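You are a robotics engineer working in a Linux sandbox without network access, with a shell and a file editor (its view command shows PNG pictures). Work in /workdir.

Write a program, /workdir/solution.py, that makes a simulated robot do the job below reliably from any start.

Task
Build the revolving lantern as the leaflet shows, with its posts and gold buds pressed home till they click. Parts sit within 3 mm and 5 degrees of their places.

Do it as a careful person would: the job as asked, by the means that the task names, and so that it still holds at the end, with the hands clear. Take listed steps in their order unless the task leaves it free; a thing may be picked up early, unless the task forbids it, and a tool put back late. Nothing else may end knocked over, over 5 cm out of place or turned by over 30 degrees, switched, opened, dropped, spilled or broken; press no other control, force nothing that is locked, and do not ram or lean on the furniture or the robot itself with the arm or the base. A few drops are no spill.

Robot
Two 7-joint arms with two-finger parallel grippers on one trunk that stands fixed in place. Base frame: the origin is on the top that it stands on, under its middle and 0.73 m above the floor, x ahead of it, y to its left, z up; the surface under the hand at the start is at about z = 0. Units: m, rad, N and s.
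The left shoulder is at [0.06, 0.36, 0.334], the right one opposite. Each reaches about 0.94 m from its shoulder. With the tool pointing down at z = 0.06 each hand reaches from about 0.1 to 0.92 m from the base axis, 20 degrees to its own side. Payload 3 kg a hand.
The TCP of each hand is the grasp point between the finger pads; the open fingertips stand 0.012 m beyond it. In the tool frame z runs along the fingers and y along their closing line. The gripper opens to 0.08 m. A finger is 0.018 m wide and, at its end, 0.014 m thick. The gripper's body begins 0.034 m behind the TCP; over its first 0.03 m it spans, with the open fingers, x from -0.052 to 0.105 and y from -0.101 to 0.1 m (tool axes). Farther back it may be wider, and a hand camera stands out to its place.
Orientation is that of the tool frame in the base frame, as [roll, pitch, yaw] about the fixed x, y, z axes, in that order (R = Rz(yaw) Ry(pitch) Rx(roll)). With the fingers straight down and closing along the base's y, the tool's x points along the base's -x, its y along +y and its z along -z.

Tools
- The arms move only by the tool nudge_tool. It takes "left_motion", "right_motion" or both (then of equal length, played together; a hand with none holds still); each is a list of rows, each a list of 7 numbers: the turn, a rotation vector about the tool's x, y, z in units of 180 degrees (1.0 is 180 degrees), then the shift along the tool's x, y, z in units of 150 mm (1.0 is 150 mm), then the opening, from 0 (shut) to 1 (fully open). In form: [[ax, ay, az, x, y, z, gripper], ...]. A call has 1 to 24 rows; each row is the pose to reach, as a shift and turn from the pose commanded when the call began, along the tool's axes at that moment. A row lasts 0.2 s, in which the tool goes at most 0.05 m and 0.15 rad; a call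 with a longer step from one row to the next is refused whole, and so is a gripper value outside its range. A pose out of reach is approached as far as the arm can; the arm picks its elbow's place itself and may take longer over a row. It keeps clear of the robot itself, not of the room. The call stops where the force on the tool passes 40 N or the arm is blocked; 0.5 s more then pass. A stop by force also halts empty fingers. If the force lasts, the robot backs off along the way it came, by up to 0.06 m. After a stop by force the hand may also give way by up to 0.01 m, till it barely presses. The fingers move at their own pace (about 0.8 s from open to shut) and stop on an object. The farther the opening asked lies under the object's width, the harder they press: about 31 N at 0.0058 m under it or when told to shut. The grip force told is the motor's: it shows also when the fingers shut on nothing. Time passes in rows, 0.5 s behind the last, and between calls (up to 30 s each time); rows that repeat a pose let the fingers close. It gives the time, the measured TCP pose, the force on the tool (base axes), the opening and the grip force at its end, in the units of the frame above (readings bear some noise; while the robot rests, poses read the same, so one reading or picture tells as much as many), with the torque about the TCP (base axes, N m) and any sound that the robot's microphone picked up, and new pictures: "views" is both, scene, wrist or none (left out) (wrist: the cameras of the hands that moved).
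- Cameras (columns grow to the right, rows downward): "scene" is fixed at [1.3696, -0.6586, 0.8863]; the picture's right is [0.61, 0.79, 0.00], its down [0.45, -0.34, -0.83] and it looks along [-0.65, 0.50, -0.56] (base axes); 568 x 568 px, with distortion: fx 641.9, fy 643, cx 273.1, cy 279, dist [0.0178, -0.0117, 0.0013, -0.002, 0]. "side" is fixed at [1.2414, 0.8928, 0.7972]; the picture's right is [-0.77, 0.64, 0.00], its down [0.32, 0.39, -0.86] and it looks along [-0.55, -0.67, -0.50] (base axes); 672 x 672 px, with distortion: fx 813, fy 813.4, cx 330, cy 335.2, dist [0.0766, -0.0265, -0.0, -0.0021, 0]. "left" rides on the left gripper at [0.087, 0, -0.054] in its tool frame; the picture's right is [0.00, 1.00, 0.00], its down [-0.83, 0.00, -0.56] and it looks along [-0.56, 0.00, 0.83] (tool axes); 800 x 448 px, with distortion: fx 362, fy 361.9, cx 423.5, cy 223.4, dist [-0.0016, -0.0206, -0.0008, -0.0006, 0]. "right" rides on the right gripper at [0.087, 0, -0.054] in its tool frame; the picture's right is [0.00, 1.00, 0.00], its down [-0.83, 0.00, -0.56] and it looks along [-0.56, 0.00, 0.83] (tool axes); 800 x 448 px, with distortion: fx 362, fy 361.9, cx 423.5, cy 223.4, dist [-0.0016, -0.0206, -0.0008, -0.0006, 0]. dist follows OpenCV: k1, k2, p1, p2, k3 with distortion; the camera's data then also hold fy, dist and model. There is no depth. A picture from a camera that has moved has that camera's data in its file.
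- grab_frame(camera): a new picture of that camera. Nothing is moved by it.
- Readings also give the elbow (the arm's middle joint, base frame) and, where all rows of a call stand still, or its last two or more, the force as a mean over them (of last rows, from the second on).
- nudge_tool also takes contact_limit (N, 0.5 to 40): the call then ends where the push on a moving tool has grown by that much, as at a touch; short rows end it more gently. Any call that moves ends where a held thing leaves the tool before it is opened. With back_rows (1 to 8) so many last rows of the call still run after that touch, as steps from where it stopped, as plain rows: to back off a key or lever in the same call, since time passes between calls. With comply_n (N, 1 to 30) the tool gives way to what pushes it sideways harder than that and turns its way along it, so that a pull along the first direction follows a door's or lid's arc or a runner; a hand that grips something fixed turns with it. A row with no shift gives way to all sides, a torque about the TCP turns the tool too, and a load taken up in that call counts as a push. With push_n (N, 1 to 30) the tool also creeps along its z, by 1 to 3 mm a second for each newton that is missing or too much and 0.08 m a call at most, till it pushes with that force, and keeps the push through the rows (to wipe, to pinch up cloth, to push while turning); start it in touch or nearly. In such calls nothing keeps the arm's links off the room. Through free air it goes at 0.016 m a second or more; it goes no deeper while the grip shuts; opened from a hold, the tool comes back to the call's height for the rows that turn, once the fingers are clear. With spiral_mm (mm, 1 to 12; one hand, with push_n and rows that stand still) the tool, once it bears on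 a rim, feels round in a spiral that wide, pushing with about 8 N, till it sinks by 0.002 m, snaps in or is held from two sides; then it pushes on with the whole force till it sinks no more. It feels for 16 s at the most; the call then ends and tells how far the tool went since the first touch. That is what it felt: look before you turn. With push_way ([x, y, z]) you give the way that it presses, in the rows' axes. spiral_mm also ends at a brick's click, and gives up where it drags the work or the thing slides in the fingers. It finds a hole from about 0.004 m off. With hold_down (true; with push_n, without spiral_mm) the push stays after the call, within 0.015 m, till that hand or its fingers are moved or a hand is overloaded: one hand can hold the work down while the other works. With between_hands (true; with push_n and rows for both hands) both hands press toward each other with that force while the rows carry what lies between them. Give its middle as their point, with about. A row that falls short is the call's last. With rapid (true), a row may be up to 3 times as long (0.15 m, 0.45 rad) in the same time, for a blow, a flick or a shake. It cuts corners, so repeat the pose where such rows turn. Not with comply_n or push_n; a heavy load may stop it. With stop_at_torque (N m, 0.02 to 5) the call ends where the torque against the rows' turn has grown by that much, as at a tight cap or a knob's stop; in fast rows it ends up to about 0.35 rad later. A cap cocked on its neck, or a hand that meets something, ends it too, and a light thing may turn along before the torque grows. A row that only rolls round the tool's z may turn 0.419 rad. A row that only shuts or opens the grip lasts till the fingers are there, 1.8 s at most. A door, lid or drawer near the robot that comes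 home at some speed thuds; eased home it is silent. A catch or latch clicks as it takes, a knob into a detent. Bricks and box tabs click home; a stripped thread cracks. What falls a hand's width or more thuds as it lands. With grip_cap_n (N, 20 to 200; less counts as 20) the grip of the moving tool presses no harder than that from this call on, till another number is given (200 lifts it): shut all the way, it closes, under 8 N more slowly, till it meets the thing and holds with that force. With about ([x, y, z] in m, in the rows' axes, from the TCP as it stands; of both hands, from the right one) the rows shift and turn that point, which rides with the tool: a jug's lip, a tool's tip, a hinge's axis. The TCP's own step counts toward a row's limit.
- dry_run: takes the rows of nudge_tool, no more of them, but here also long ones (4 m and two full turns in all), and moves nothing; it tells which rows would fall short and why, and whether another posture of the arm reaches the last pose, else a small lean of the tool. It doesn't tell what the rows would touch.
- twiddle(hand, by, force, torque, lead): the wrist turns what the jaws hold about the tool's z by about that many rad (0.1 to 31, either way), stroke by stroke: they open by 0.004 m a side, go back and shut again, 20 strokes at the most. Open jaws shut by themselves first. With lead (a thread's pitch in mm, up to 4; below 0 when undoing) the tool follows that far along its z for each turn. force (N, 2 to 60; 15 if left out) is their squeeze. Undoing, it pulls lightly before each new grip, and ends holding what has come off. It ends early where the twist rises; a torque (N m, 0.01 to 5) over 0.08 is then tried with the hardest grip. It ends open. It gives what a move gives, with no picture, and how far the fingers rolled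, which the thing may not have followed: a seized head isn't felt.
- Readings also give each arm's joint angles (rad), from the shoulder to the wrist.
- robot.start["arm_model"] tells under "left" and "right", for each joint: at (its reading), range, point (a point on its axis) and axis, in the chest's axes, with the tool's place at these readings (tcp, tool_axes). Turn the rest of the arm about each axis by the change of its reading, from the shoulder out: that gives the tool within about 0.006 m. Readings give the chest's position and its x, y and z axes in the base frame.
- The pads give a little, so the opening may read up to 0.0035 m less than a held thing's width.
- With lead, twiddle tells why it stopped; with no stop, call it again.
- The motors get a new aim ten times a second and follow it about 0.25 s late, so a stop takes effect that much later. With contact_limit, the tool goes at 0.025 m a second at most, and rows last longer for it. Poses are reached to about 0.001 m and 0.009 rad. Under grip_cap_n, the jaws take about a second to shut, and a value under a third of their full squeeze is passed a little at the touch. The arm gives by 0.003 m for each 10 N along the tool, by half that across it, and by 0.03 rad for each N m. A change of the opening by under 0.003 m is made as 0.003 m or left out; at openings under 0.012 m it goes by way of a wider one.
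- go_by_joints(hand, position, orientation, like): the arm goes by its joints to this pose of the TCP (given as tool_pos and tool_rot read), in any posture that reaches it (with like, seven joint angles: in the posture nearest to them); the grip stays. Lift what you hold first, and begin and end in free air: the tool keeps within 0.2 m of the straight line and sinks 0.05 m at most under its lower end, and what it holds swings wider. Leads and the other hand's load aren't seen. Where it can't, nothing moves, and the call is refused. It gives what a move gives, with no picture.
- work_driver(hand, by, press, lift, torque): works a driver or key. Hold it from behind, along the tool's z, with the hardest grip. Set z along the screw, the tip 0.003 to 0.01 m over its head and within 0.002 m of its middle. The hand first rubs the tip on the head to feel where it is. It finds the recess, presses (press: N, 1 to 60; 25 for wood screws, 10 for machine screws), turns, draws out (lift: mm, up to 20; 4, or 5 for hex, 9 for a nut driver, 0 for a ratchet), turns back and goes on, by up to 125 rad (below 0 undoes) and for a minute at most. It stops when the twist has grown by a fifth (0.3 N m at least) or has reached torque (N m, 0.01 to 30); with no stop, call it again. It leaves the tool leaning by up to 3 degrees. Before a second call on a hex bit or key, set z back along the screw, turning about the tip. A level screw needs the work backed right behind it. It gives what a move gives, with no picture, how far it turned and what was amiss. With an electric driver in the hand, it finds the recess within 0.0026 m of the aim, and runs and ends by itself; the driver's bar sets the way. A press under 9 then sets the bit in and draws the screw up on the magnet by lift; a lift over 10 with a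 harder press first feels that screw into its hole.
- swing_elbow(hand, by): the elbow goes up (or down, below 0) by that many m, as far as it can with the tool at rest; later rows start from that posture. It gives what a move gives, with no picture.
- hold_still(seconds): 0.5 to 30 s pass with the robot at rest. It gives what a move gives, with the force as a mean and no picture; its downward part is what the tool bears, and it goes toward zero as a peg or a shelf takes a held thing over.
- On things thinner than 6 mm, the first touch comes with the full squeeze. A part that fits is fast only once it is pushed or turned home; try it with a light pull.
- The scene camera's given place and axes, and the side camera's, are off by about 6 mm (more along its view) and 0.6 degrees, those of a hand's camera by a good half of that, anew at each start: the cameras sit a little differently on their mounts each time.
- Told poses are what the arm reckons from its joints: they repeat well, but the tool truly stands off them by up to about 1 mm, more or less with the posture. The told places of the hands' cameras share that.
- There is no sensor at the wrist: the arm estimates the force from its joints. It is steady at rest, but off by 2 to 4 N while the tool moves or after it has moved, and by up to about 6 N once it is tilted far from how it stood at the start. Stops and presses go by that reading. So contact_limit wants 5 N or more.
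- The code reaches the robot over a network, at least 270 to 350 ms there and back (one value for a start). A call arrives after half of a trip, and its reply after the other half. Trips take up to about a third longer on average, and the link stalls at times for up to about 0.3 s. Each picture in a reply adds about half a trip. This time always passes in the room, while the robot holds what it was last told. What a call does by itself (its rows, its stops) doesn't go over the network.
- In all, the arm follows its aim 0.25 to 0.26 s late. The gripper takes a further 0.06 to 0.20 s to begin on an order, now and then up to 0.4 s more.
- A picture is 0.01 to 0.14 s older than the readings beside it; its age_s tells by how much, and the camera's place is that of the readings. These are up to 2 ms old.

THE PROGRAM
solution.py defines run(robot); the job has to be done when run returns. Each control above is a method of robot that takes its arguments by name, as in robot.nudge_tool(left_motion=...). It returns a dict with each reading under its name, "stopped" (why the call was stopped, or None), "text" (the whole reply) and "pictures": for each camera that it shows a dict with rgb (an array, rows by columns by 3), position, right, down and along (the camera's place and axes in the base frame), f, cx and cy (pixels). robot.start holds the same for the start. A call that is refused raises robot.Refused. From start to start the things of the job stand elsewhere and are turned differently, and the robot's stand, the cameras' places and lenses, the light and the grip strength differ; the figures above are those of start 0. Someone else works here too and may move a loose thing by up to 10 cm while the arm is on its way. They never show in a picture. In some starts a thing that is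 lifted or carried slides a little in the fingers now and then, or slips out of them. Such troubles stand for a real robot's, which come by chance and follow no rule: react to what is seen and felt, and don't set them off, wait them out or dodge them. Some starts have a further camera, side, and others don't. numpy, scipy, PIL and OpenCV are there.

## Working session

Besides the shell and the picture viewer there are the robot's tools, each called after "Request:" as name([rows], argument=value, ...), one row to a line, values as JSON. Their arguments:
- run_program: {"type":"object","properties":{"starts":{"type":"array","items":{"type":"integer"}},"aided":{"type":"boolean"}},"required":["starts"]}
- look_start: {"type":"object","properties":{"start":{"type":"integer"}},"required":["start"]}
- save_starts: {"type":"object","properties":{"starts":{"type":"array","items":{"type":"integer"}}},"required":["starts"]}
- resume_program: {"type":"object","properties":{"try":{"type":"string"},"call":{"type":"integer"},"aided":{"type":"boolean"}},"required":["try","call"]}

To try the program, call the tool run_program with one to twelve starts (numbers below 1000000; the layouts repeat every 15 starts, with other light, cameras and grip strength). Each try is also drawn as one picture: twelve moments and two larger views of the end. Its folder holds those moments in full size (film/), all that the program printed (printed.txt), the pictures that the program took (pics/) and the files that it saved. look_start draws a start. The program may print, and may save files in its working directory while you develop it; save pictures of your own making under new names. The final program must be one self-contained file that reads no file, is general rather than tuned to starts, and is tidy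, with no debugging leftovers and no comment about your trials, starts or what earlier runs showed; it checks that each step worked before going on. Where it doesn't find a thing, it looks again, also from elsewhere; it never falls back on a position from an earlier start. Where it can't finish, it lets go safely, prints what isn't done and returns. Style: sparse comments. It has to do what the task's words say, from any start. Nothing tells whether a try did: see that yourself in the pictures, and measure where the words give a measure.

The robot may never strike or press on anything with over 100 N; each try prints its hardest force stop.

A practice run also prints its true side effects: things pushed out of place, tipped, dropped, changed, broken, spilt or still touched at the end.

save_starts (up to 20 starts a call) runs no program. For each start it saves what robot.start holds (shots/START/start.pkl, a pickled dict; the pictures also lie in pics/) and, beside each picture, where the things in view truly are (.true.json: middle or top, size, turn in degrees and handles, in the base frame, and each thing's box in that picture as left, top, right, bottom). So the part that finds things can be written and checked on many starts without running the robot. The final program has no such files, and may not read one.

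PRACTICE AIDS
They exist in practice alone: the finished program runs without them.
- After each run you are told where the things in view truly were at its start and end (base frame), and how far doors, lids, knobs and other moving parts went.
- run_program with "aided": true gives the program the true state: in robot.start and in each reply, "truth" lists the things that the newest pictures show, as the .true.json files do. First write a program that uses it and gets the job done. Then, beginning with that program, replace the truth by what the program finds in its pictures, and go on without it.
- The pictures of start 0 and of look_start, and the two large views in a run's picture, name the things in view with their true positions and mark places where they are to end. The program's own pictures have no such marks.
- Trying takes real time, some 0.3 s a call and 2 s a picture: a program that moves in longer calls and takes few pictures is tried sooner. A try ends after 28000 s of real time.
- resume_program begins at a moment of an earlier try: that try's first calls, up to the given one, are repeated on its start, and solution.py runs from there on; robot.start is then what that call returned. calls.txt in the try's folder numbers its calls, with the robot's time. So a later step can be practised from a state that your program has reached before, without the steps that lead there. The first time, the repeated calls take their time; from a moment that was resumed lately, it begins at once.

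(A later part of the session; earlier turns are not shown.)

Request:
run_program(starts=[1143,1144,1146,1148,1149,1150,1151,1152,1153,1154,1155,1156], aided=true)

```text
start 1143: the program ran to its end; ended at 1106 s after 524 calls; force stops 0; side effects: none; picture: runs/032_start1143/film.png
truly, at the start (base frame, m): pivot lamp middle [0.402, -0.47, 0.018], turned -2.0 degrees; fish drum middle [0.416, 0.218, 0.065], turned 85.0 degrees; yellow screen middle [0.41, -0.317, 0.086], turned -180.0 degrees; yellow screen middle [0.41, -0.207, 0.086], turned -180.0 degrees; pink screen middle [0.41, -0.262, 0.086], turned -180.0 degrees; pink screen middle [0.41, -0.152, 0.086], turned -180.0 degrees; lantern top frame middle [0.42, 0.385, 0.029], turned 90.0 degrees; lantern post middle [0.55, -0.32, 0.102], turned 90.0 degrees; lantern post middle [0.55, -0.265, 0.102], turned 90.0 degrees; lantern post middle [0.55, -0.21, 0.102], turned 90.0 degrees; lantern post middle [0.55, -0.155, 0.102], turned 90.0 degrees; gold bud middle [0.597, 0.105, 0.023], turned 169.0 degrees; gold bud middle [0.603, 0.339, 0.023], turned -110.0 degrees; gold bud middle [0.592, 0.264, 0.023], turned -51.0 degrees; gold bud middle [0.549, 0.222, 0.023], turned -64.0 degrees; lantern base middle [0.475, 0.055, 0.03], turned 90.0 degrees
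truly, at the end (base frame, m): pivot lamp middle [0.475, 0.054, 0.096], turned -158.0 degrees; fish drum middle [0.475, 0.055, 0.123], turned 70.0 degrees; yellow screen middle [0.543, 0.055, 0.11], turned 90.0 degrees; yellow screen middle [0.407, 0.055, 0.11], turned -90.0 degrees; pink screen middle [0.475, 0.123, 0.11], turned -180.0 degrees; pink screen middle [0.475, -0.013, 0.11], turned -180.0 degrees; lantern top frame middle [0.476, 0.055, 0.199], turned 90.0 degrees; lantern post middle [0.543, -0.013, 0.114], turned 90.0 degrees; lantern post middle [0.407, -0.013, 0.114], turned 90.0 degrees; lantern post middle [0.543, 0.123, 0.114], turned 90.0 degrees; lantern post middle [0.407, 0.123, 0.114], turned 90.0 degrees; gold bud middle [0.407, -0.013, 0.206], turned -74.0 degrees; gold bud middle [0.543, 0.123, 0.206], turned 59.0 degrees; gold bud middle [0.543, -0.013, 0.206], turned -15.0 degrees; gold bud middle [0.407, 0.123, 0.206], turned 74.0 degrees; lime middle [0.42, -0.63, 0.111], turned 100.0 degrees
The lantern is built.

start 1144: the program ran to its end; ended at 1239 s after 544 calls; force stops 0; side effects: none; picture: runs/032_start1144/film.png
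truly, at the start (base frame, m): pivot lamp middle [0.505, -0.575, 0.012], turned 179.0 degrees; fish drum middle [0.583, 0.112, 0.065], turned -71.0 degrees; yellow screen middle [0.41, -0.417, 0.086], turned -180.0 degrees; yellow screen middle [0.41, -0.307, 0.086], turned -180.0 degrees; pink screen middle [0.41, -0.362, 0.086], turned -180.0 degrees; pink screen middle [0.41, -0.252, 0.086], turned -180.0 degrees; lantern top frame middle [0.42, 0.285, 0.029], turned 90.0 degrees; lantern post middle [0.55, -0.42, 0.102], turned 90.0 degrees; lantern post middle [0.55, -0.365, 0.102], turned 90.0 degrees; lantern post middle [0.55, -0.31, 0.102], turned 90.0 degrees; lantern post middle [0.55, -0.255, 0.102], turned 90.0 degrees; gold bud middle [0.65, -0.083, 0.011], turned 41.0 degrees; gold bud middle [0.478, 0.068, 0.023], turned -161.0 degrees; gold bud middle [0.586, 0.225, 0.023], turned -4.0 degrees; gold bud middle [0.42, 0.143, 0.023], turned -55.0 degrees; lantern base middle [0.475, -0.045, 0.03], turned 90.0 degrees
truly, at the end (base frame, m): pivot lamp middle [0.475, -0.046, 0.096], turned 75.0 degrees; fish drum middle [0.475, -0.046, 0.123], turned -71.0 degrees; yellow screen middle [0.543, -0.044, 0.11], turned -90.0 degrees; yellow screen middle [0.407, -0.045, 0.11], turned 90.0 degrees; pink screen middle [0.474, 0.023, 0.11], turned -180.0 degrees; pink screen middle [0.476, -0.112, 0.11], turned -180.0 degrees; lantern top frame middle [0.476, -0.045, 0.199], turned 0.0 degrees; lantern post middle [0.543, -0.113, 0.114], turned -179.0 degrees; lantern post middle [0.407, -0.113, 0.114], turned 90.0 degrees; lantern post middle [0.543, 0.023, 0.114], turned 91.0 degrees; lantern post middle [0.407, 0.023, 0.114], turned 90.0 degrees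; gold bud middle [0.407, 0.023, 0.206], turned 106.0 degrees; gold bud middle [0.543, -0.113, 0.206], turned 106.0 degrees; gold bud middle [0.543, 0.023, 0.206], turned 61.0 degrees; gold bud middle [0.407, -0.113, 0.206], turned 106.0 degrees; lime middle [0.42, -0.73, 0.111], turned 100.0 degrees
The lantern is built.

start 1146: the program ran to its end; ended at 1052 s after 485 calls; force stops 0; side effects: none; picture: runs/032_start1146/film.png
truly, at the start (base frame, m): pivot lamp middle [0.569, 0.247, 0.068], turned -76.0 degrees; fish drum middle [0.418, 0.312, 0.065], turned -87.0 degrees; yellow screen middle [0.41, -0.267, 0.086], turned -180.0 degrees; yellow screen middle [0.41, -0.157, 0.086], turned -180.0 degrees; pink screen middle [0.41, -0.212, 0.086], turned -180.0 degrees; pink screen middle [0.41, -0.102, 0.086], turned -180.0 degrees; lantern top frame middle [0.425, 0.466, 0.029], turned -97.0 degrees; lantern post middle [0.55, -0.27, 0.102], turned 90.0 degrees; lantern post middle [0.55, -0.215, 0.102], turned 90.0 degrees; lantern post middle [0.55, -0.16, 0.102], turned 90.0 degrees; lantern post middle [0.55, -0.105, 0.102], turned 90.0 degrees; gold bud middle [0.335, 0.198, 0.024], turned 0.0 degrees; gold bud middle [0.593, 0.291, 0.023], turned -139.0 degrees; gold bud middle [0.515, 0.305, 0.023], turned 159.0 degrees; gold bud middle [0.518, 0.238, 0.023], turned 129.0 degrees; lantern base middle [0.475, 0.105, 0.03], turned 90.0 degrees
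truly, at the end (base frame, m): pivot lamp middle [0.478, 0.106, 0.096], turned -70.0 degrees; fish drum middle [0.479, 0.106, 0.123], turned -105.0 degrees; yellow screen middle [0.546, 0.104, 0.11], turned -92.0 degrees; yellow screen middle [0.41, 0.109, 0.11], turned -92.0 degrees; pink screen middle [0.481, 0.175, 0.11], turned 178.0 degrees; pink screen middle [0.476, 0.039, 0.11], turned 178.0 degrees; lantern top frame middle [0.479, 0.106, 0.199], turned -92.0 degrees; lantern post middle [0.544, 0.036, 0.114], turned 89.0 degrees; lantern post middle [0.408, 0.041, 0.114], turned 178.0 degrees; lantern post middle [0.548, 0.172, 0.114], turned 88.0 degrees; lantern post middle [0.412, 0.177, 0.114], turned 178.0 degrees; gold bud middle [0.408, 0.041, 0.206], turned -89.0 degrees; gold bud middle [0.544, 0.036, 0.206], turned -76.0 degrees; gold bud middle [0.412, 0.177, 0.206], turned 72.0 degrees; gold bud middle [0.548, 0.172, 0.206], turned 58.0 degrees; lime middle [0.42, -0.58, 0.111], turned 100.0 degrees
The lantern is built.

start 1148: the program ran to its end; ended at 1448 s after 651 calls; force stops 0; side effects: none; picture: runs/032_start1148/film.png
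truly, at the start (base frame, m): pivot lamp middle [0.617, -0.206, 0.068], turned 68.0 degrees; fish drum middle [0.653, 0.204, 0.062], turned 163.0 degrees; yellow screen middle [0.41, -0.417, 0.086], turned -180.0 degrees; yellow screen middle [0.41, -0.307, 0.086], turned -180.0 degrees; pink screen middle [0.41, -0.362, 0.086], turned -180.0 degrees; pink screen middle [0.41, -0.252, 0.086], turned -180.0 degrees; lantern top frame middle [0.436, 0.321, 0.029], turned -97.0 degrees; lantern post middle [0.55, -0.42, 0.102], turned 90.0 degrees; lantern post middle [0.55, -0.365, 0.102], turned 90.0 degrees; lantern post middle [0.55, -0.31, 0.102], turned 90.0 degrees; lantern post middle [0.55, -0.255, 0.102], turned 90.0 degrees; gold bud middle [0.499, 0.118, 0.023], turned -120.0 degrees; gold bud middle [0.658, 0.009, 0.01], turned 5.0 degrees; gold bud middle [0.446, 0.129, 0.023], turned 85.0 degrees; gold bud middle [0.342, 0.141, 0.023], turned -23.0 degrees; lantern base middle [0.475, -0.045, 0.03], turned 90.0 degrees
truly, at the end (base frame, m): pivot lamp middle [0.473, -0.047, 0.096], turned 69.0 degrees; fish drum middle [0.473, -0.048, 0.123], turned -119.0 degrees; yellow screen middle [0.54, -0.045, 0.11], turned -88.0 degrees; yellow screen middle [0.405, -0.049, 0.11], turned 92.0 degrees; pink screen middle [0.472, 0.021, 0.11], turned -178.0 degrees; pink screen middle [0.474, -0.115, 0.11], turned -178.0 degrees; lantern top frame middle [0.472, -0.047, 0.199], turned -88.0 degrees; lantern post middle [0.543, -0.113, 0.114], turned -178.0 degrees; lantern post middle [0.407, -0.117, 0.114], turned 92.0 degrees; lantern post middle [0.539, 0.023, 0.114], turned 92.0 degrees; lantern post middle [0.403, 0.019, 0.114], turned 92.0 degrees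; gold bud middle [0.403, 0.019, 0.206], turned 107.0 degrees; gold bud middle [0.539, 0.023, 0.206], turned 2.0 degrees; gold bud middle [0.407, -0.117, 0.206], turned -104.0 degrees; gold bud middle [0.543, -0.113, 0.206], turned 109.0 degrees; lime middle [0.42, -0.73, 0.111], turned 100.0 degrees
Trying again: there is no room round the bud.
Trying again: the bud does not go in.
Trying again: there is no room round the bud.
The lantern is built.

start 1149: the program ran to its end; ended at 1063 s after 467 calls; force stops 0; side effects: none; picture: runs/032_start1149/film.png
truly, at the start (base frame, m): pivot lamp middle [0.602, -0.182, 0.068], turned 73.0 degrees; fish drum middle [0.439, 0.277, 0.065], turned 84.0 degrees; yellow screen middle [0.41, -0.267, 0.086], turned -180.0 degrees; yellow screen middle [0.41, -0.157, 0.086], turned -180.0 degrees; pink screen middle [0.41, -0.212, 0.086], turned -180.0 degrees; pink screen middle [0.41, -0.102, 0.086], turned -180.0 degrees; lantern top frame middle [0.42, 0.435, 0.029], turned 90.0 degrees; lantern post middle [0.55, -0.27, 0.102], turned 90.0 degrees; lantern post middle [0.55, -0.215, 0.102], turned 90.0 degrees; lantern post middle [0.55, -0.16, 0.102], turned 90.0 degrees; lantern post middle [0.55, -0.105, 0.102], turned 90.0 degrees; gold bud middle [0.651, -0.068, 0.011], turned 104.0 degrees; gold bud middle [0.59, 0.103, 0.023], turned 140.0 degrees; gold bud middle [0.63, 0.467, 0.023], turned 1.0 degrees; gold bud middle [0.62, 0.316, 0.023], turned -109.0 degrees; lantern base middle [0.475, 0.105, 0.03], turned 90.0 degrees
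truly, at the end (base frame, m): pivot lamp middle [0.477, 0.106, 0.096], turned 112.0 degrees; fish drum middle [0.477, 0.106, 0.123], turned 54.0 degrees; yellow screen middle [0.545, 0.105, 0.11], turned -90.0 degrees; yellow screen middle [0.408, 0.106, 0.11], turned -90.0 degrees; pink screen middle [0.477, 0.173, 0.11], turned 179.0 degrees; pink screen middle [0.476, 0.037, 0.11], turned 180.0 degrees; lantern top frame middle [0.477, 0.105, 0.199], turned 89.0 degrees; lantern post middle [0.544, 0.037, 0.114], turned 90.0 degrees; lantern post middle [0.408, 0.038, 0.114], turned 180.0 degrees; lantern post middle [0.545, 0.173, 0.114], turned 90.0 degrees; lantern post middle [0.409, 0.174, 0.114], turned 90.0 degrees; gold bud middle [0.408, 0.038, 0.206], turned -75.0 degrees; gold bud middle [0.409, 0.174, 0.206], turned 106.0 degrees; gold bud middle [0.545, 0.173, 0.206], turned 57.0 degrees; gold bud middle [0.544, 0.037, 0.206], turned -106.0 degrees; lime middle [0.42, -0.58, 0.111], turned 100.0 degrees
Trying again: there is no room round the bud.
The lantern is built.

start 1150: the program ran to its end; ended at 1076 s after 497 calls; force stops 0; side effects: none; picture: runs/032_start1150/film.png
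truly, at the start (base frame, m): pivot lamp middle [0.588, -0.109, 0.068], turned 178.0 degrees; fish drum middle [0.4, 0.225, 0.065], turned 90.0 degrees; yellow screen middle [0.41, -0.317, 0.086], turned -180.0 degrees; yellow screen middle [0.41, -0.207, 0.086], turned -180.0 degrees; pink screen middle [0.41, -0.262, 0.086], turned -180.0 degrees; pink screen middle [0.41, -0.152, 0.086], turned -180.0 degrees; lantern top frame middle [0.462, 0.469, 0.029], turned 126.0 degrees; lantern post middle [0.55, -0.32, 0.102], turned 90.0 degrees; lantern post middle [0.55, -0.265, 0.102], turned 90.0 degrees; lantern post middle [0.55, -0.21, 0.102], turned 90.0 degrees; lantern post middle [0.55, -0.155, 0.102], turned 90.0 degrees; gold bud middle [0.466, 0.31, 0.023], turned -150.0 degrees; gold bud middle [0.5, 0.193, 0.023], turned -113.0 degrees; gold bud middle [0.674, 0.135, 0.01], turned -134.0 degrees; gold bud middle [0.504, 0.262, 0.023], turned -1.0 degrees; lantern base middle [0.475, 0.055, 0.03], turned 90.0 degrees
truly, at the end (base frame, m): pivot lamp middle [0.476, 0.055, 0.096], turned -158.0 degrees; fish drum middle [0.476, 0.056, 0.123], turned 30.0 degrees; yellow screen middle [0.544, 0.055, 0.11], turned 90.0 degrees; yellow screen middle [0.408, 0.055, 0.11], turned -90.0 degrees; pink screen middle [0.475, 0.122, 0.11], turned -180.0 degrees; pink screen middle [0.476, -0.014, 0.11], turned -180.0 degrees; lantern top frame middle [0.476, 0.055, 0.199], turned 180.0 degrees; lantern post middle [0.544, -0.013, 0.114], turned 90.0 degrees; lantern post middle [0.408, -0.013, 0.114], turned 90.0 degrees; lantern post middle [0.544, 0.123, 0.114], turned 90.0 degrees; lantern post middle [0.408, 0.123, 0.114], turned -180.0 degrees; gold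 bud middle [0.544, -0.013, 0.206], turned 16.0 degrees; gold bud middle [0.544, 0.123, 0.206], turned 59.0 degrees; gold bud middle [0.408, -0.013, 0.206], turned -52.0 degrees; gold bud middle [0.408, 0.123, 0.206], turned 106.0 degrees; lime middle [0.42, -0.63, 0.111], turned 100.0 degrees
The lantern is built.

start 1151: the program ran to its end; ended at 1075 s after 482 calls; force stops 0; side effects: none; picture: runs/032_start1151/film.png
truly, at the start (base frame, m): pivot lamp middle [0.355, -0.006, 0.068], turned -6.0 degrees; fish drum middle [0.383, 0.23, 0.065], turned -179.0 degrees; yellow screen middle [0.41, -0.317, 0.086], turned -180.0 degrees; yellow screen middle [0.41, -0.207, 0.086], turned -180.0 degrees; pink screen middle [0.41, -0.262, 0.086], turned -180.0 degrees; pink screen middle [0.41, -0.152, 0.086], turned -180.0 degrees; lantern top frame middle [0.42, 0.385, 0.029], turned 90.0 degrees; lantern post middle [0.55, -0.32, 0.102], turned 90.0 degrees; lantern post middle [0.55, -0.265, 0.102], turned 90.0 degrees; lantern post middle [0.55, -0.21, 0.102], turned 90.0 degrees; lantern post middle [0.55, -0.155, 0.102], turned 90.0 degrees; gold bud middle [0.651, 0.386, 0.011], turned -109.0 degrees; gold bud middle [0.62, 0.304, 0.023], turned 179.0 degrees; gold bud middle [0.605, 0.017, 0.023], turned 47.0 degrees; gold bud middle [0.475, 0.264, 0.023], turned -180.0 degrees; lantern base middle [0.475, 0.055, 0.03], turned 90.0 degrees
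truly, at the end (base frame, m): pivot lamp middle [0.476, 0.055, 0.096], turned -25.0 degrees; fish drum middle [0.476, 0.056, 0.123], turned 133.0 degrees; yellow screen middle [0.544, 0.055, 0.11], turned 90.0 degrees; yellow screen middle [0.407, 0.056, 0.11], turned -90.0 degrees; pink screen middle [0.476, 0.122, 0.11], turned 180.0 degrees; pink screen middle [0.476, -0.013, 0.11], turned 180.0 degrees; lantern top frame middle [0.476, 0.055, 0.199], turned 90.0 degrees; lantern post middle [0.543, -0.013, 0.114], turned 90.0 degrees; lantern post middle [0.407, -0.013, 0.114], turned 90.0 degrees; lantern post middle [0.544, 0.123, 0.114], turned 90.0 degrees; lantern post middle [0.408, 0.123, 0.114], turned 180.0 degrees; gold bud middle [0.543, -0.013, 0.206], turned -162.0 degrees; gold bud middle [0.407, -0.013, 0.206], turned -106.0 degrees; gold bud middle [0.544, 0.123, 0.206], turned 106.0 degrees; gold bud middle [0.408, 0.123, 0.206], turned 106.0 degrees; lime middle [0.42, -0.63, 0.111], turned 100.0 degrees
Trying again: there is no room round the bud.
The lantern is built.

start 1152: the program ran to its end; ended at 1036 s after 475 calls; force stops 0; side effects: none; picture: runs/032_start1152/film.png
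truly, at the start (base frame, m): pivot lamp middle [0.6, -0.076, 0.068], turned 122.0 degrees; fish drum middle [0.438, 0.225, 0.065], turned 134.0 degrees; yellow screen middle [0.41, -0.317, 0.086], turned -180.0 degrees; yellow screen middle [0.41, -0.207, 0.086], turned -180.0 degrees; pink screen middle [0.41, -0.262, 0.086], turned -180.0 degrees; pink screen middle [0.41, -0.152, 0.086], turned -180.0 degrees; lantern top frame middle [0.457, 0.431, 0.029], turned 107.0 degrees; lantern post middle [0.55, -0.32, 0.102], turned 90.0 degrees; lantern post middle [0.55, -0.265, 0.102], turned 90.0 degrees; lantern post middle [0.55, -0.21, 0.102], turned 90.0 degrees; lantern post middle [0.55, -0.155, 0.102], turned 90.0 degrees; gold bud middle [0.611, 0.416, 0.023], turned 156.0 degrees; gold bud middle [0.605, 0.282, 0.023], turned -141.0 degrees; gold bud middle [0.611, -0.004, 0.023], turned 81.0 degrees; gold bud middle [0.682, 0.157, 0.011], turned -9.0 degrees; lantern base middle [0.475, 0.055, 0.03], turned 90.0 degrees
truly, at the end (base frame, m): pivot lamp middle [0.475, 0.056, 0.096], turned 112.0 degrees; fish drum middle [0.476, 0.055, 0.123], turned 104.0 degrees; yellow screen middle [0.543, 0.055, 0.11], turned 90.0 degrees; yellow screen middle [0.407, 0.055, 0.11], turned -90.0 degrees; pink screen middle [0.475, 0.123, 0.11], turned -180.0 degrees; pink screen middle [0.475, -0.013, 0.11], turned -180.0 degrees; lantern top frame middle [0.476, 0.055, 0.199], turned 0.0 degrees; lantern post middle [0.543, -0.013, 0.114], turned 90.0 degrees; lantern post middle [0.407, -0.013, 0.114], turned 90.0 degrees; lantern post middle [0.543, 0.123, 0.114], turned 91.0 degrees; lantern post middle [0.407, 0.123, 0.114], turned -180.0 degrees;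 gold bud middle [0.543, -0.013, 0.206], turned -121.0 degrees; gold bud middle [0.407, -0.013, 0.206], turned -106.0 degrees; gold bud middle [0.407, 0.123, 0.206], turned 74.0 degrees; gold bud middle [0.543, 0.123, 0.206], turned -89.0 degrees; lime middle [0.42, -0.63, 0.111], turned 100.0 degrees
The lantern is built.

start 1153: the program ran to its end; ended at 1254 s after 581 calls; force stops 0; side effects: none; picture: runs/032_start1153/film.png
truly, at the start (base frame, m): pivot lamp middle [0.6, -0.12, 0.068], turned -48.0 degrees; fish drum middle [0.434, 0.216, 0.065], turned 89.0 degrees; yellow screen middle [0.41, -0.317, 0.086], turned -180.0 degrees; yellow screen middle [0.41, -0.207, 0.086], turned -180.0 degrees; pink screen middle [0.41, -0.262, 0.086], turned -180.0 degrees; pink screen middle [0.41, -0.152, 0.086], turned -180.0 degrees; lantern top frame middle [0.601, 0.397, 0.029], turned -176.0 degrees; lantern post middle [0.55, -0.32, 0.102], turned 90.0 degrees; lantern post middle [0.55, -0.265, 0.102], turned 90.0 degrees; lantern post middle [0.55, -0.21, 0.102], turned 90.0 degrees; lantern post middle [0.55, -0.155, 0.102], turned 90.0 degrees; gold bud middle [0.446, 0.353, 0.023], turned -39.0 degrees; gold bud middle [0.614, -0.049, 0.023], turned -2.0 degrees; gold bud middle [0.622, 0.21, 0.023], turned 21.0 degrees; gold bud middle [0.294, 0.304, 0.011], turned -82.0 degrees; lantern base middle [0.475, 0.055, 0.03], turned 90.0 degrees
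truly, at the end (base frame, m): pivot lamp middle [0.476, 0.055, 0.096], turned -5.0 degrees; fish drum middle [0.476, 0.055, 0.123], turned 29.0 degrees; yellow screen middle [0.543, 0.056, 0.11], turned 91.0 degrees; yellow screen middle [0.407, 0.054, 0.11], turned -90.0 degrees; pink screen middle [0.475, 0.123, 0.11], turned -179.0 degrees; pink screen middle [0.477, -0.012, 0.11], turned -179.0 degrees; lantern top frame middle [0.475, 0.055, 0.199], turned -89.0 degrees; lantern post middle [0.408, -0.014, 0.114], turned -179.0 degrees; lantern post middle [0.543, 0.124, 0.114], turned 1.0 degrees; lantern post middle [0.544, -0.012, 0.114], turned -179.0 degrees; lantern post middle [0.407, 0.122, 0.114], turned -179.0 degrees; gold bud middle [0.544, -0.012, 0.206], turned -119.0 degrees; gold bud middle [0.408, -0.014, 0.206], turned -163.0 degrees; gold bud middle [0.543, 0.124, 0.206], turned 107.0 degrees; gold bud middle [0.407, 0.122, 0.206], turned 109.0 degrees; lime middle [0.42, -0.63, 0.111], turned 100.0 degrees
truly, parts that move: herb spinner crank turns from 0 (shut) to 360 (open) degrees: -0 at the start, -0 to -0 on the way, -0 at the end
Trying again: the bud has slipped out.
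Trying again: the post touched too early.
Trying again: the post is not where it was.
The lantern is built.

start 1154: the program ran to its end; ended at 1041 s after 477 calls; force stops 0; side effects: none; picture: runs/032_start1154/film.png
truly, at the start (base frame, m): pivot lamp middle [0.611, -0.361, 0.068], turned 33.0 degrees; fish drum middle [0.433, 0.109, 0.065], turned -9.0 degrees; yellow screen middle [0.41, -0.417, 0.086], turned -180.0 degrees; yellow screen middle [0.41, -0.307, 0.086], turned -180.0 degrees; pink screen middle [0.41, -0.362, 0.086], turned -180.0 degrees; pink screen middle [0.41, -0.252, 0.086], turned -180.0 degrees; lantern top frame middle [0.465, 0.311, 0.029], turned -95.0 degrees; lantern post middle [0.55, -0.42, 0.102], turned 90.0 degrees; lantern post middle [0.55, -0.365, 0.102], turned 90.0 degrees; lantern post middle [0.55, -0.31, 0.102], turned 90.0 degrees; lantern post middle [0.55, -0.255, 0.102], turned 90.0 degrees; gold bud middle [0.651, 0.18, 0.011], turned -92.0 degrees; gold bud middle [0.659, 0.03, 0.015], turned -13.0 degrees; gold bud middle [0.59, 0.278, 0.023], turned -155.0 degrees; gold bud middle [0.625, 0.108, 0.023], turned 129.0 degrees; lantern base middle [0.475, -0.045, 0.03], turned 90.0 degrees
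truly, at the end (base frame, m): pivot lamp middle [0.475, -0.046, 0.096], turned 69.0 degrees; fish drum middle [0.475, -0.046, 0.123], turned -23.0 degrees; yellow screen middle [0.543, -0.044, 0.11], turned -89.0 degrees; yellow screen middle [0.408, -0.046, 0.11], turned 91.0 degrees; pink screen middle [0.474, 0.023, 0.11], turned -179.0 degrees; pink screen middle [0.477, -0.113, 0.11], turned -179.0 degrees; lantern top frame middle [0.475, -0.046, 0.199], turned -89.0 degrees; lantern post middle [0.544, -0.112, 0.114], turned -178.0 degrees; lantern post middle [0.408, -0.115, 0.114], turned 91.0 degrees; lantern post middle [0.542, 0.024, 0.114], turned 92.0 degrees; lantern post middle [0.406, 0.021, 0.114], turned 91.0 degrees; gold bud middle [0.544, -0.112, 0.206], turned 107.0 degrees; gold bud middle [0.406, 0.021, 0.206], turned 2.0 degrees; gold bud middle [0.408, -0.115, 0.206], turned 17.0 degrees; gold bud middle [0.542, 0.024, 0.206], turned 75.0 degrees; lime middle [0.42, -0.73, 0.111], turned 100.0 degrees
The lantern is built.

start 1155: the program ran to its end; ended at 1119 s after 522 calls; force stops 0; side effects: none; picture: runs/032_start1155/film.png
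truly, at the start (base frame, m): pivot lamp middle [0.437, -0.207, 0.068], turned 63.0 degrees; fish drum middle [0.659, 0.014, 0.061], turned 60.0 degrees; yellow screen middle [0.41, -0.417, 0.086], turned -180.0 degrees; yellow screen middle [0.41, -0.307, 0.086], turned -180.0 degrees; pink screen middle [0.41, -0.362, 0.086], turned -180.0 degrees; pink screen middle [0.41, -0.252, 0.086], turned -180.0 degrees; lantern top frame middle [0.517, 0.361, 0.029], turned -104.0 degrees; lantern post middle [0.55, -0.42, 0.102], turned 90.0 degrees; lantern post middle [0.55, -0.365, 0.102], turned 90.0 degrees; lantern post middle [0.55, -0.31, 0.102], turned 90.0 degrees; lantern post middle [0.55, -0.255, 0.102], turned 90.0 degrees; gold bud middle [0.472, 0.082, 0.023], turned -91.0 degrees; gold bud middle [0.51, 0.152, 0.023], turned -105.0 degrees; gold bud middle [0.425, 0.111, 0.023], turned 107.0 degrees; gold bud middle [0.651, 0.223, 0.011], turned -154.0 degrees; lantern base middle [0.475, -0.045, 0.03], turned 90.0 degrees
truly, at the end (base frame, m): pivot lamp middle [0.475, -0.045, 0.096], turned 68.0 degrees; fish drum middle [0.475, -0.044, 0.123], turned -46.0 degrees; yellow screen middle [0.542, -0.045, 0.11], turned -90.0 degrees; yellow screen middle [0.406, -0.046, 0.11], turned -90.0 degrees; pink screen middle [0.475, 0.022, 0.11], turned -180.0 degrees; pink screen middle [0.475, -0.114, 0.11], turned -180.0 degrees; lantern top frame middle [0.475, -0.044, 0.199], turned -90.0 degrees; lantern post middle [0.543, -0.113, 0.114], turned 0.0 degrees; lantern post middle [0.407, -0.113, 0.114], turned 90.0 degrees; lantern post middle [0.543, 0.023, 0.114], turned 90.0 degrees; lantern post middle [0.407, 0.023, 0.114], turned 90.0 degrees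; gold bud middle [0.543, 0.023, 0.206], turned 91.0 degrees; gold bud middle [0.407, 0.023, 0.206], turned 106.0 degrees; gold bud middle [0.407, -0.113, 0.206], turned 74.0 degrees; gold bud middle [0.543, -0.113, 0.206], turned 74.0 degrees; lime middle [0.42, -0.73, 0.111], turned 100.0 degrees
Trying again: the post has slipped.
The lantern is built.

start 1156: the program ran to its end; ended at 1100 s after 498 calls; force stops 0; side effects: none; picture: runs/032_start1156/film.png
truly, at the start (base frame, m): pivot lamp middle [0.613, -0.076, 0.068], turned -132.0 degrees; fish drum middle [0.454, 0.211, 0.065], turned -170.0 degrees; yellow screen middle [0.41, -0.317, 0.086], turned -180.0 degrees; yellow screen middle [0.41, -0.207, 0.086], turned -180.0 degrees; pink screen middle [0.41, -0.262, 0.086], turned -180.0 degrees; pink screen middle [0.41, -0.152, 0.086], turned -180.0 degrees; lantern top frame middle [0.42, 0.385, 0.029], turned 90.0 degrees; lantern post middle [0.55, -0.32, 0.102], turned 90.0 degrees; lantern post middle [0.55, -0.265, 0.102], turned 90.0 degrees; lantern post middle [0.55, -0.21, 0.102], turned 90.0 degrees; lantern post middle [0.55, -0.155, 0.102], turned 90.0 degrees; gold bud middle [0.529, 0.452, 0.023], turned -40.0 degrees; gold bud middle [0.593, 0.109, 0.023], turned 167.0 degrees; gold bud middle [0.334, 0.272, 0.023], turned 153.0 degrees; gold bud middle [0.574, 0.301, 0.023], turned 29.0 degrees; lantern base middle [0.475, 0.055, 0.03], turned 90.0 degrees
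truly, at the end (base frame, m): pivot lamp middle [0.476, 0.055, 0.096], turned -155.0 degrees; fish drum middle [0.476, 0.054, 0.123], turned 175.0 degrees; yellow screen middle [0.544, 0.055, 0.11], turned 90.0 degrees; yellow screen middle [0.408, 0.055, 0.11], turned -90.0 degrees; pink screen middle [0.476, 0.123, 0.11], turned -180.0 degrees; pink screen middle [0.475, -0.013, 0.11], turned 180.0 degrees; lantern top frame middle [0.477, 0.055, 0.199], turned 180.0 degrees; lantern post middle [0.544, -0.013, 0.114], turned 91.0 degrees; lantern post middle [0.408, -0.013, 0.114], turned -180.0 degrees; lantern post middle [0.544, 0.123, 0.114], turned 90.0 degrees; lantern post middle [0.408, 0.123, 0.114], turned -180.0 degrees; gold bud middle [0.408, -0.013, 0.206], turned -106.0 degrees; gold bud middle [0.544, 0.123, 0.206], turned 59.0 degrees; gold bud middle [0.544, -0.013, 0.206], turned -89.0 degrees; gold bud middle [0.408, 0.123, 0.206], turned 73.0 degrees; lime middle [0.42, -0.63, 0.111], turned 100.0 degrees
Trying again: the post has slipped.
The lantern is built.
```

```bash
cd /workdir; for s in 1148 1149 1151; do echo == $s; grep -n -B5 -A4 "no room" runs/032_start$s/log.txt | cut -c1-190 | grep -v "! insert\|! shift" | head -28; done
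```

```text
== 1148
20-  97  243.2  59.9   track_load -> slip [-0.1  0.2  1. ] [-0. -0.  0.] open 30.9 ERR [ 0.1 -0.5 -0.6] tilt 90.0/90.0 foot [-139.8  172.    42.7]
21- 103  258.5  59.9       nudge_tool left lim 6 pos [587.5 318.1  27.2] F [ 1.3 -0.4 -1.5] open 0.0309 stopped in row 21 (left hand): the force on the tool changed by as much as was asked; 
22- 105  262.1  77.2 shift bud left cost 11.7 pick([661.8   9.4  14.2] y170 l0) place([470.1 198.1  26.2] y-100 l0)
23- 110  289.2  77.4   track_part -> share 0.76 moved [-1.  -0.4 -0. ] 10.2deg ERR [-0.6 -0.4  0.1] tilt 110.0/110.0
24- 112  292.9  77.6   track_part -> share 0.78 moved [ 0.1 -0.  -0.1] 0.1deg ERR [-0.6 -0.4  0.1] tilt 110.0/110.0
26- 112  292.9  77.6 free_hands 
27- 112  292.9  88.7 shift bud left cost 13.3 pick([659.4  10.4  14.9] y0 l0) place([469.  196.8  26.9] y80 l0)
28- 117  315.2  88.9   track_part -> share 0.70 moved [ 0.2  0.8 -0. ] 0.3deg ERR [-0.4  0.4  0.1] tilt 110.0/110.0
29- 119  318.9  89.1   track_part -> share 0.68 moved [ 0.3 -0.4 -0.6] 0.0deg ERR [-0.  -0.   0.1] tilt 110.0/110.0
--
340- 560 1252.8 189.4       nudge_tool right lim 6 pos [430.4 154.6  32.9] F [-0.6 -0.2 -0.4] open 0.0205 stopped in row 18 (right hand): the force on the tool changed by as much as was aske
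341- 562 1255.9 190.4 insert bud right cost 8.0 pick([432.2 154.9  33.5] y-45 l15) place([ 407.  -122.2  205.5] y-88 l90)
342- 563 1258.0 190.4 park left
343- 568 1271.3 190.6   track_part -> share 0.50 moved [ 7.4 -1.1 -0. ] 17.6deg ERR [0.7 4.6 0.1] tilt 90.0/90.0
344- 570 1274.8 190.7   track_part -> share 0.49 moved [-0.1 -5.5  0.3] 11.9deg ERR [ 0.3 -0.4  0.1] tilt 90.0/90.0
346- 570 1274.8 190.7 free_hands 
347- 570 1274.8 192.1 insert bud right cost 10.9 pick([436.3 150.7  28.9] y138 l15) place([ 407. -122.  207.] y92 l75)
348- 575 1286.8 192.3   track_part -> share 0.42 moved [-1.4  0.  -0. ] 6.7deg ERR [-0.4 -0.6  0.1] tilt 90.0/90.0
349- 577 1290.5 192.4   track_part -> share 0.39 moved [-0.9  0.4 -0.1] 3.9deg ERR [-0.7 -0.7  0.1] tilt 90.0/90.0
== 1149
8-  57  137.4  37.1   track_load -> slip [ 0.1 -0.2 -0.7] [-0.  -0.3  0.1] open 26.9 ERR [-0.8 -0.3  1. ] tilt 90.2/90.0 foot [124.    9.1  44.7]
9-  62  151.0  37.1       nudge_tool left lim 6 pos [572.4 402.   27. ] F [-0.2  0.2  2.6] open 0.0268 stopped in row 20 (left hand): the force on the tool changed by as much as was asked; t
10-  64  154.6  57.4 shift bud right cost 13.8 pick([658.5 -69.5  15.3] y-10 l15) place([ 510.2 -383.3   15.3] y-88 l15)
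11-  69  186.5  57.6   track_part -> share 0.65 moved [ 0.5 -0.3 -0. ] 7.1deg ERR [0.1 0.2 0.1] tilt 90.0/90.0
12-  71  190.3  57.9   track_part -> share 0.63 moved [-0.2 -0.2 -0. ] 0.6deg ERR [-0.   0.   0.1] tilt 90.0/90.0
14-  71  190.3  57.9 free_hands 
15-  71  190.3  81.7 shift bud right cost 14.3 pick([662.3 -69.7  16.3] y-180 l15) place([ 538.8 -376.1   16.3] y14 l15)
16-  76  226.3  81.8   track_part -> share 0.65 moved [ 0.6 -0.5  0. ] 6.0deg ERR [-0.7 -0.3  0.1] tilt 90.0/90.0
17-  78  229.8  82.0   track_part -> share 0.56 moved [ 0.4 -0.1 -0.7] 3.3deg ERR [-1.  -0.1  0.1] tilt 90.0/90.0
== 1151
193- 348  788.2 122.0   check_seated -> share 0.40 moved [ 0.2 -0.1 -0.2] 0.1deg off [ 0.2 -0.1 -0.2] ERR [ 0.3 -0.8 -0.7] tilt 0.1/0.0
194- 348  788.2 122.0   insert -> share 0.40 moved [ 0.2 -0.1 -0.2] 0.1deg
195- 348  788.2 123.7 insert bud left cost 6.9 pick([475.3 265.2  29.1] y89 l0) place([408.5 128.6 203.7] y90 l90)
196- 351  798.5 123.9   track_part -> share 0.73 moved [-0.2  1.1  0. ] 7.5deg ERR [-0.2 -0.4  0.1] tilt 90.0/90.0
197- 355  806.1 124.1   track_part -> share 0.66 moved [-0.1  0.8  0.2] 3.8deg ERR [-0.3 -0.5  0.1] tilt 90.0/90.0
199- 355  806.1 124.1 free_hands 
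200- 355  806.1 125.9 insert bud left cost 7.8 pick([474.7 265.   26.6] y-90 l0) place([408.4 126.1 203.7] y-90 l90)
201- 361  819.9 126.1   track_part -> share 0.66 moved [ 0.8  0.4 -0. ] 7.9deg ERR [ 0.8 -0.1  0.1] tilt 90.0/90.0
202- 363  823.5 126.3   track_part -> share 0.59 moved [-0.5 -0.1 -0.7] 3.2deg ERR [ 0.5 -0.4  0.1] tilt 90.0/90.0
```

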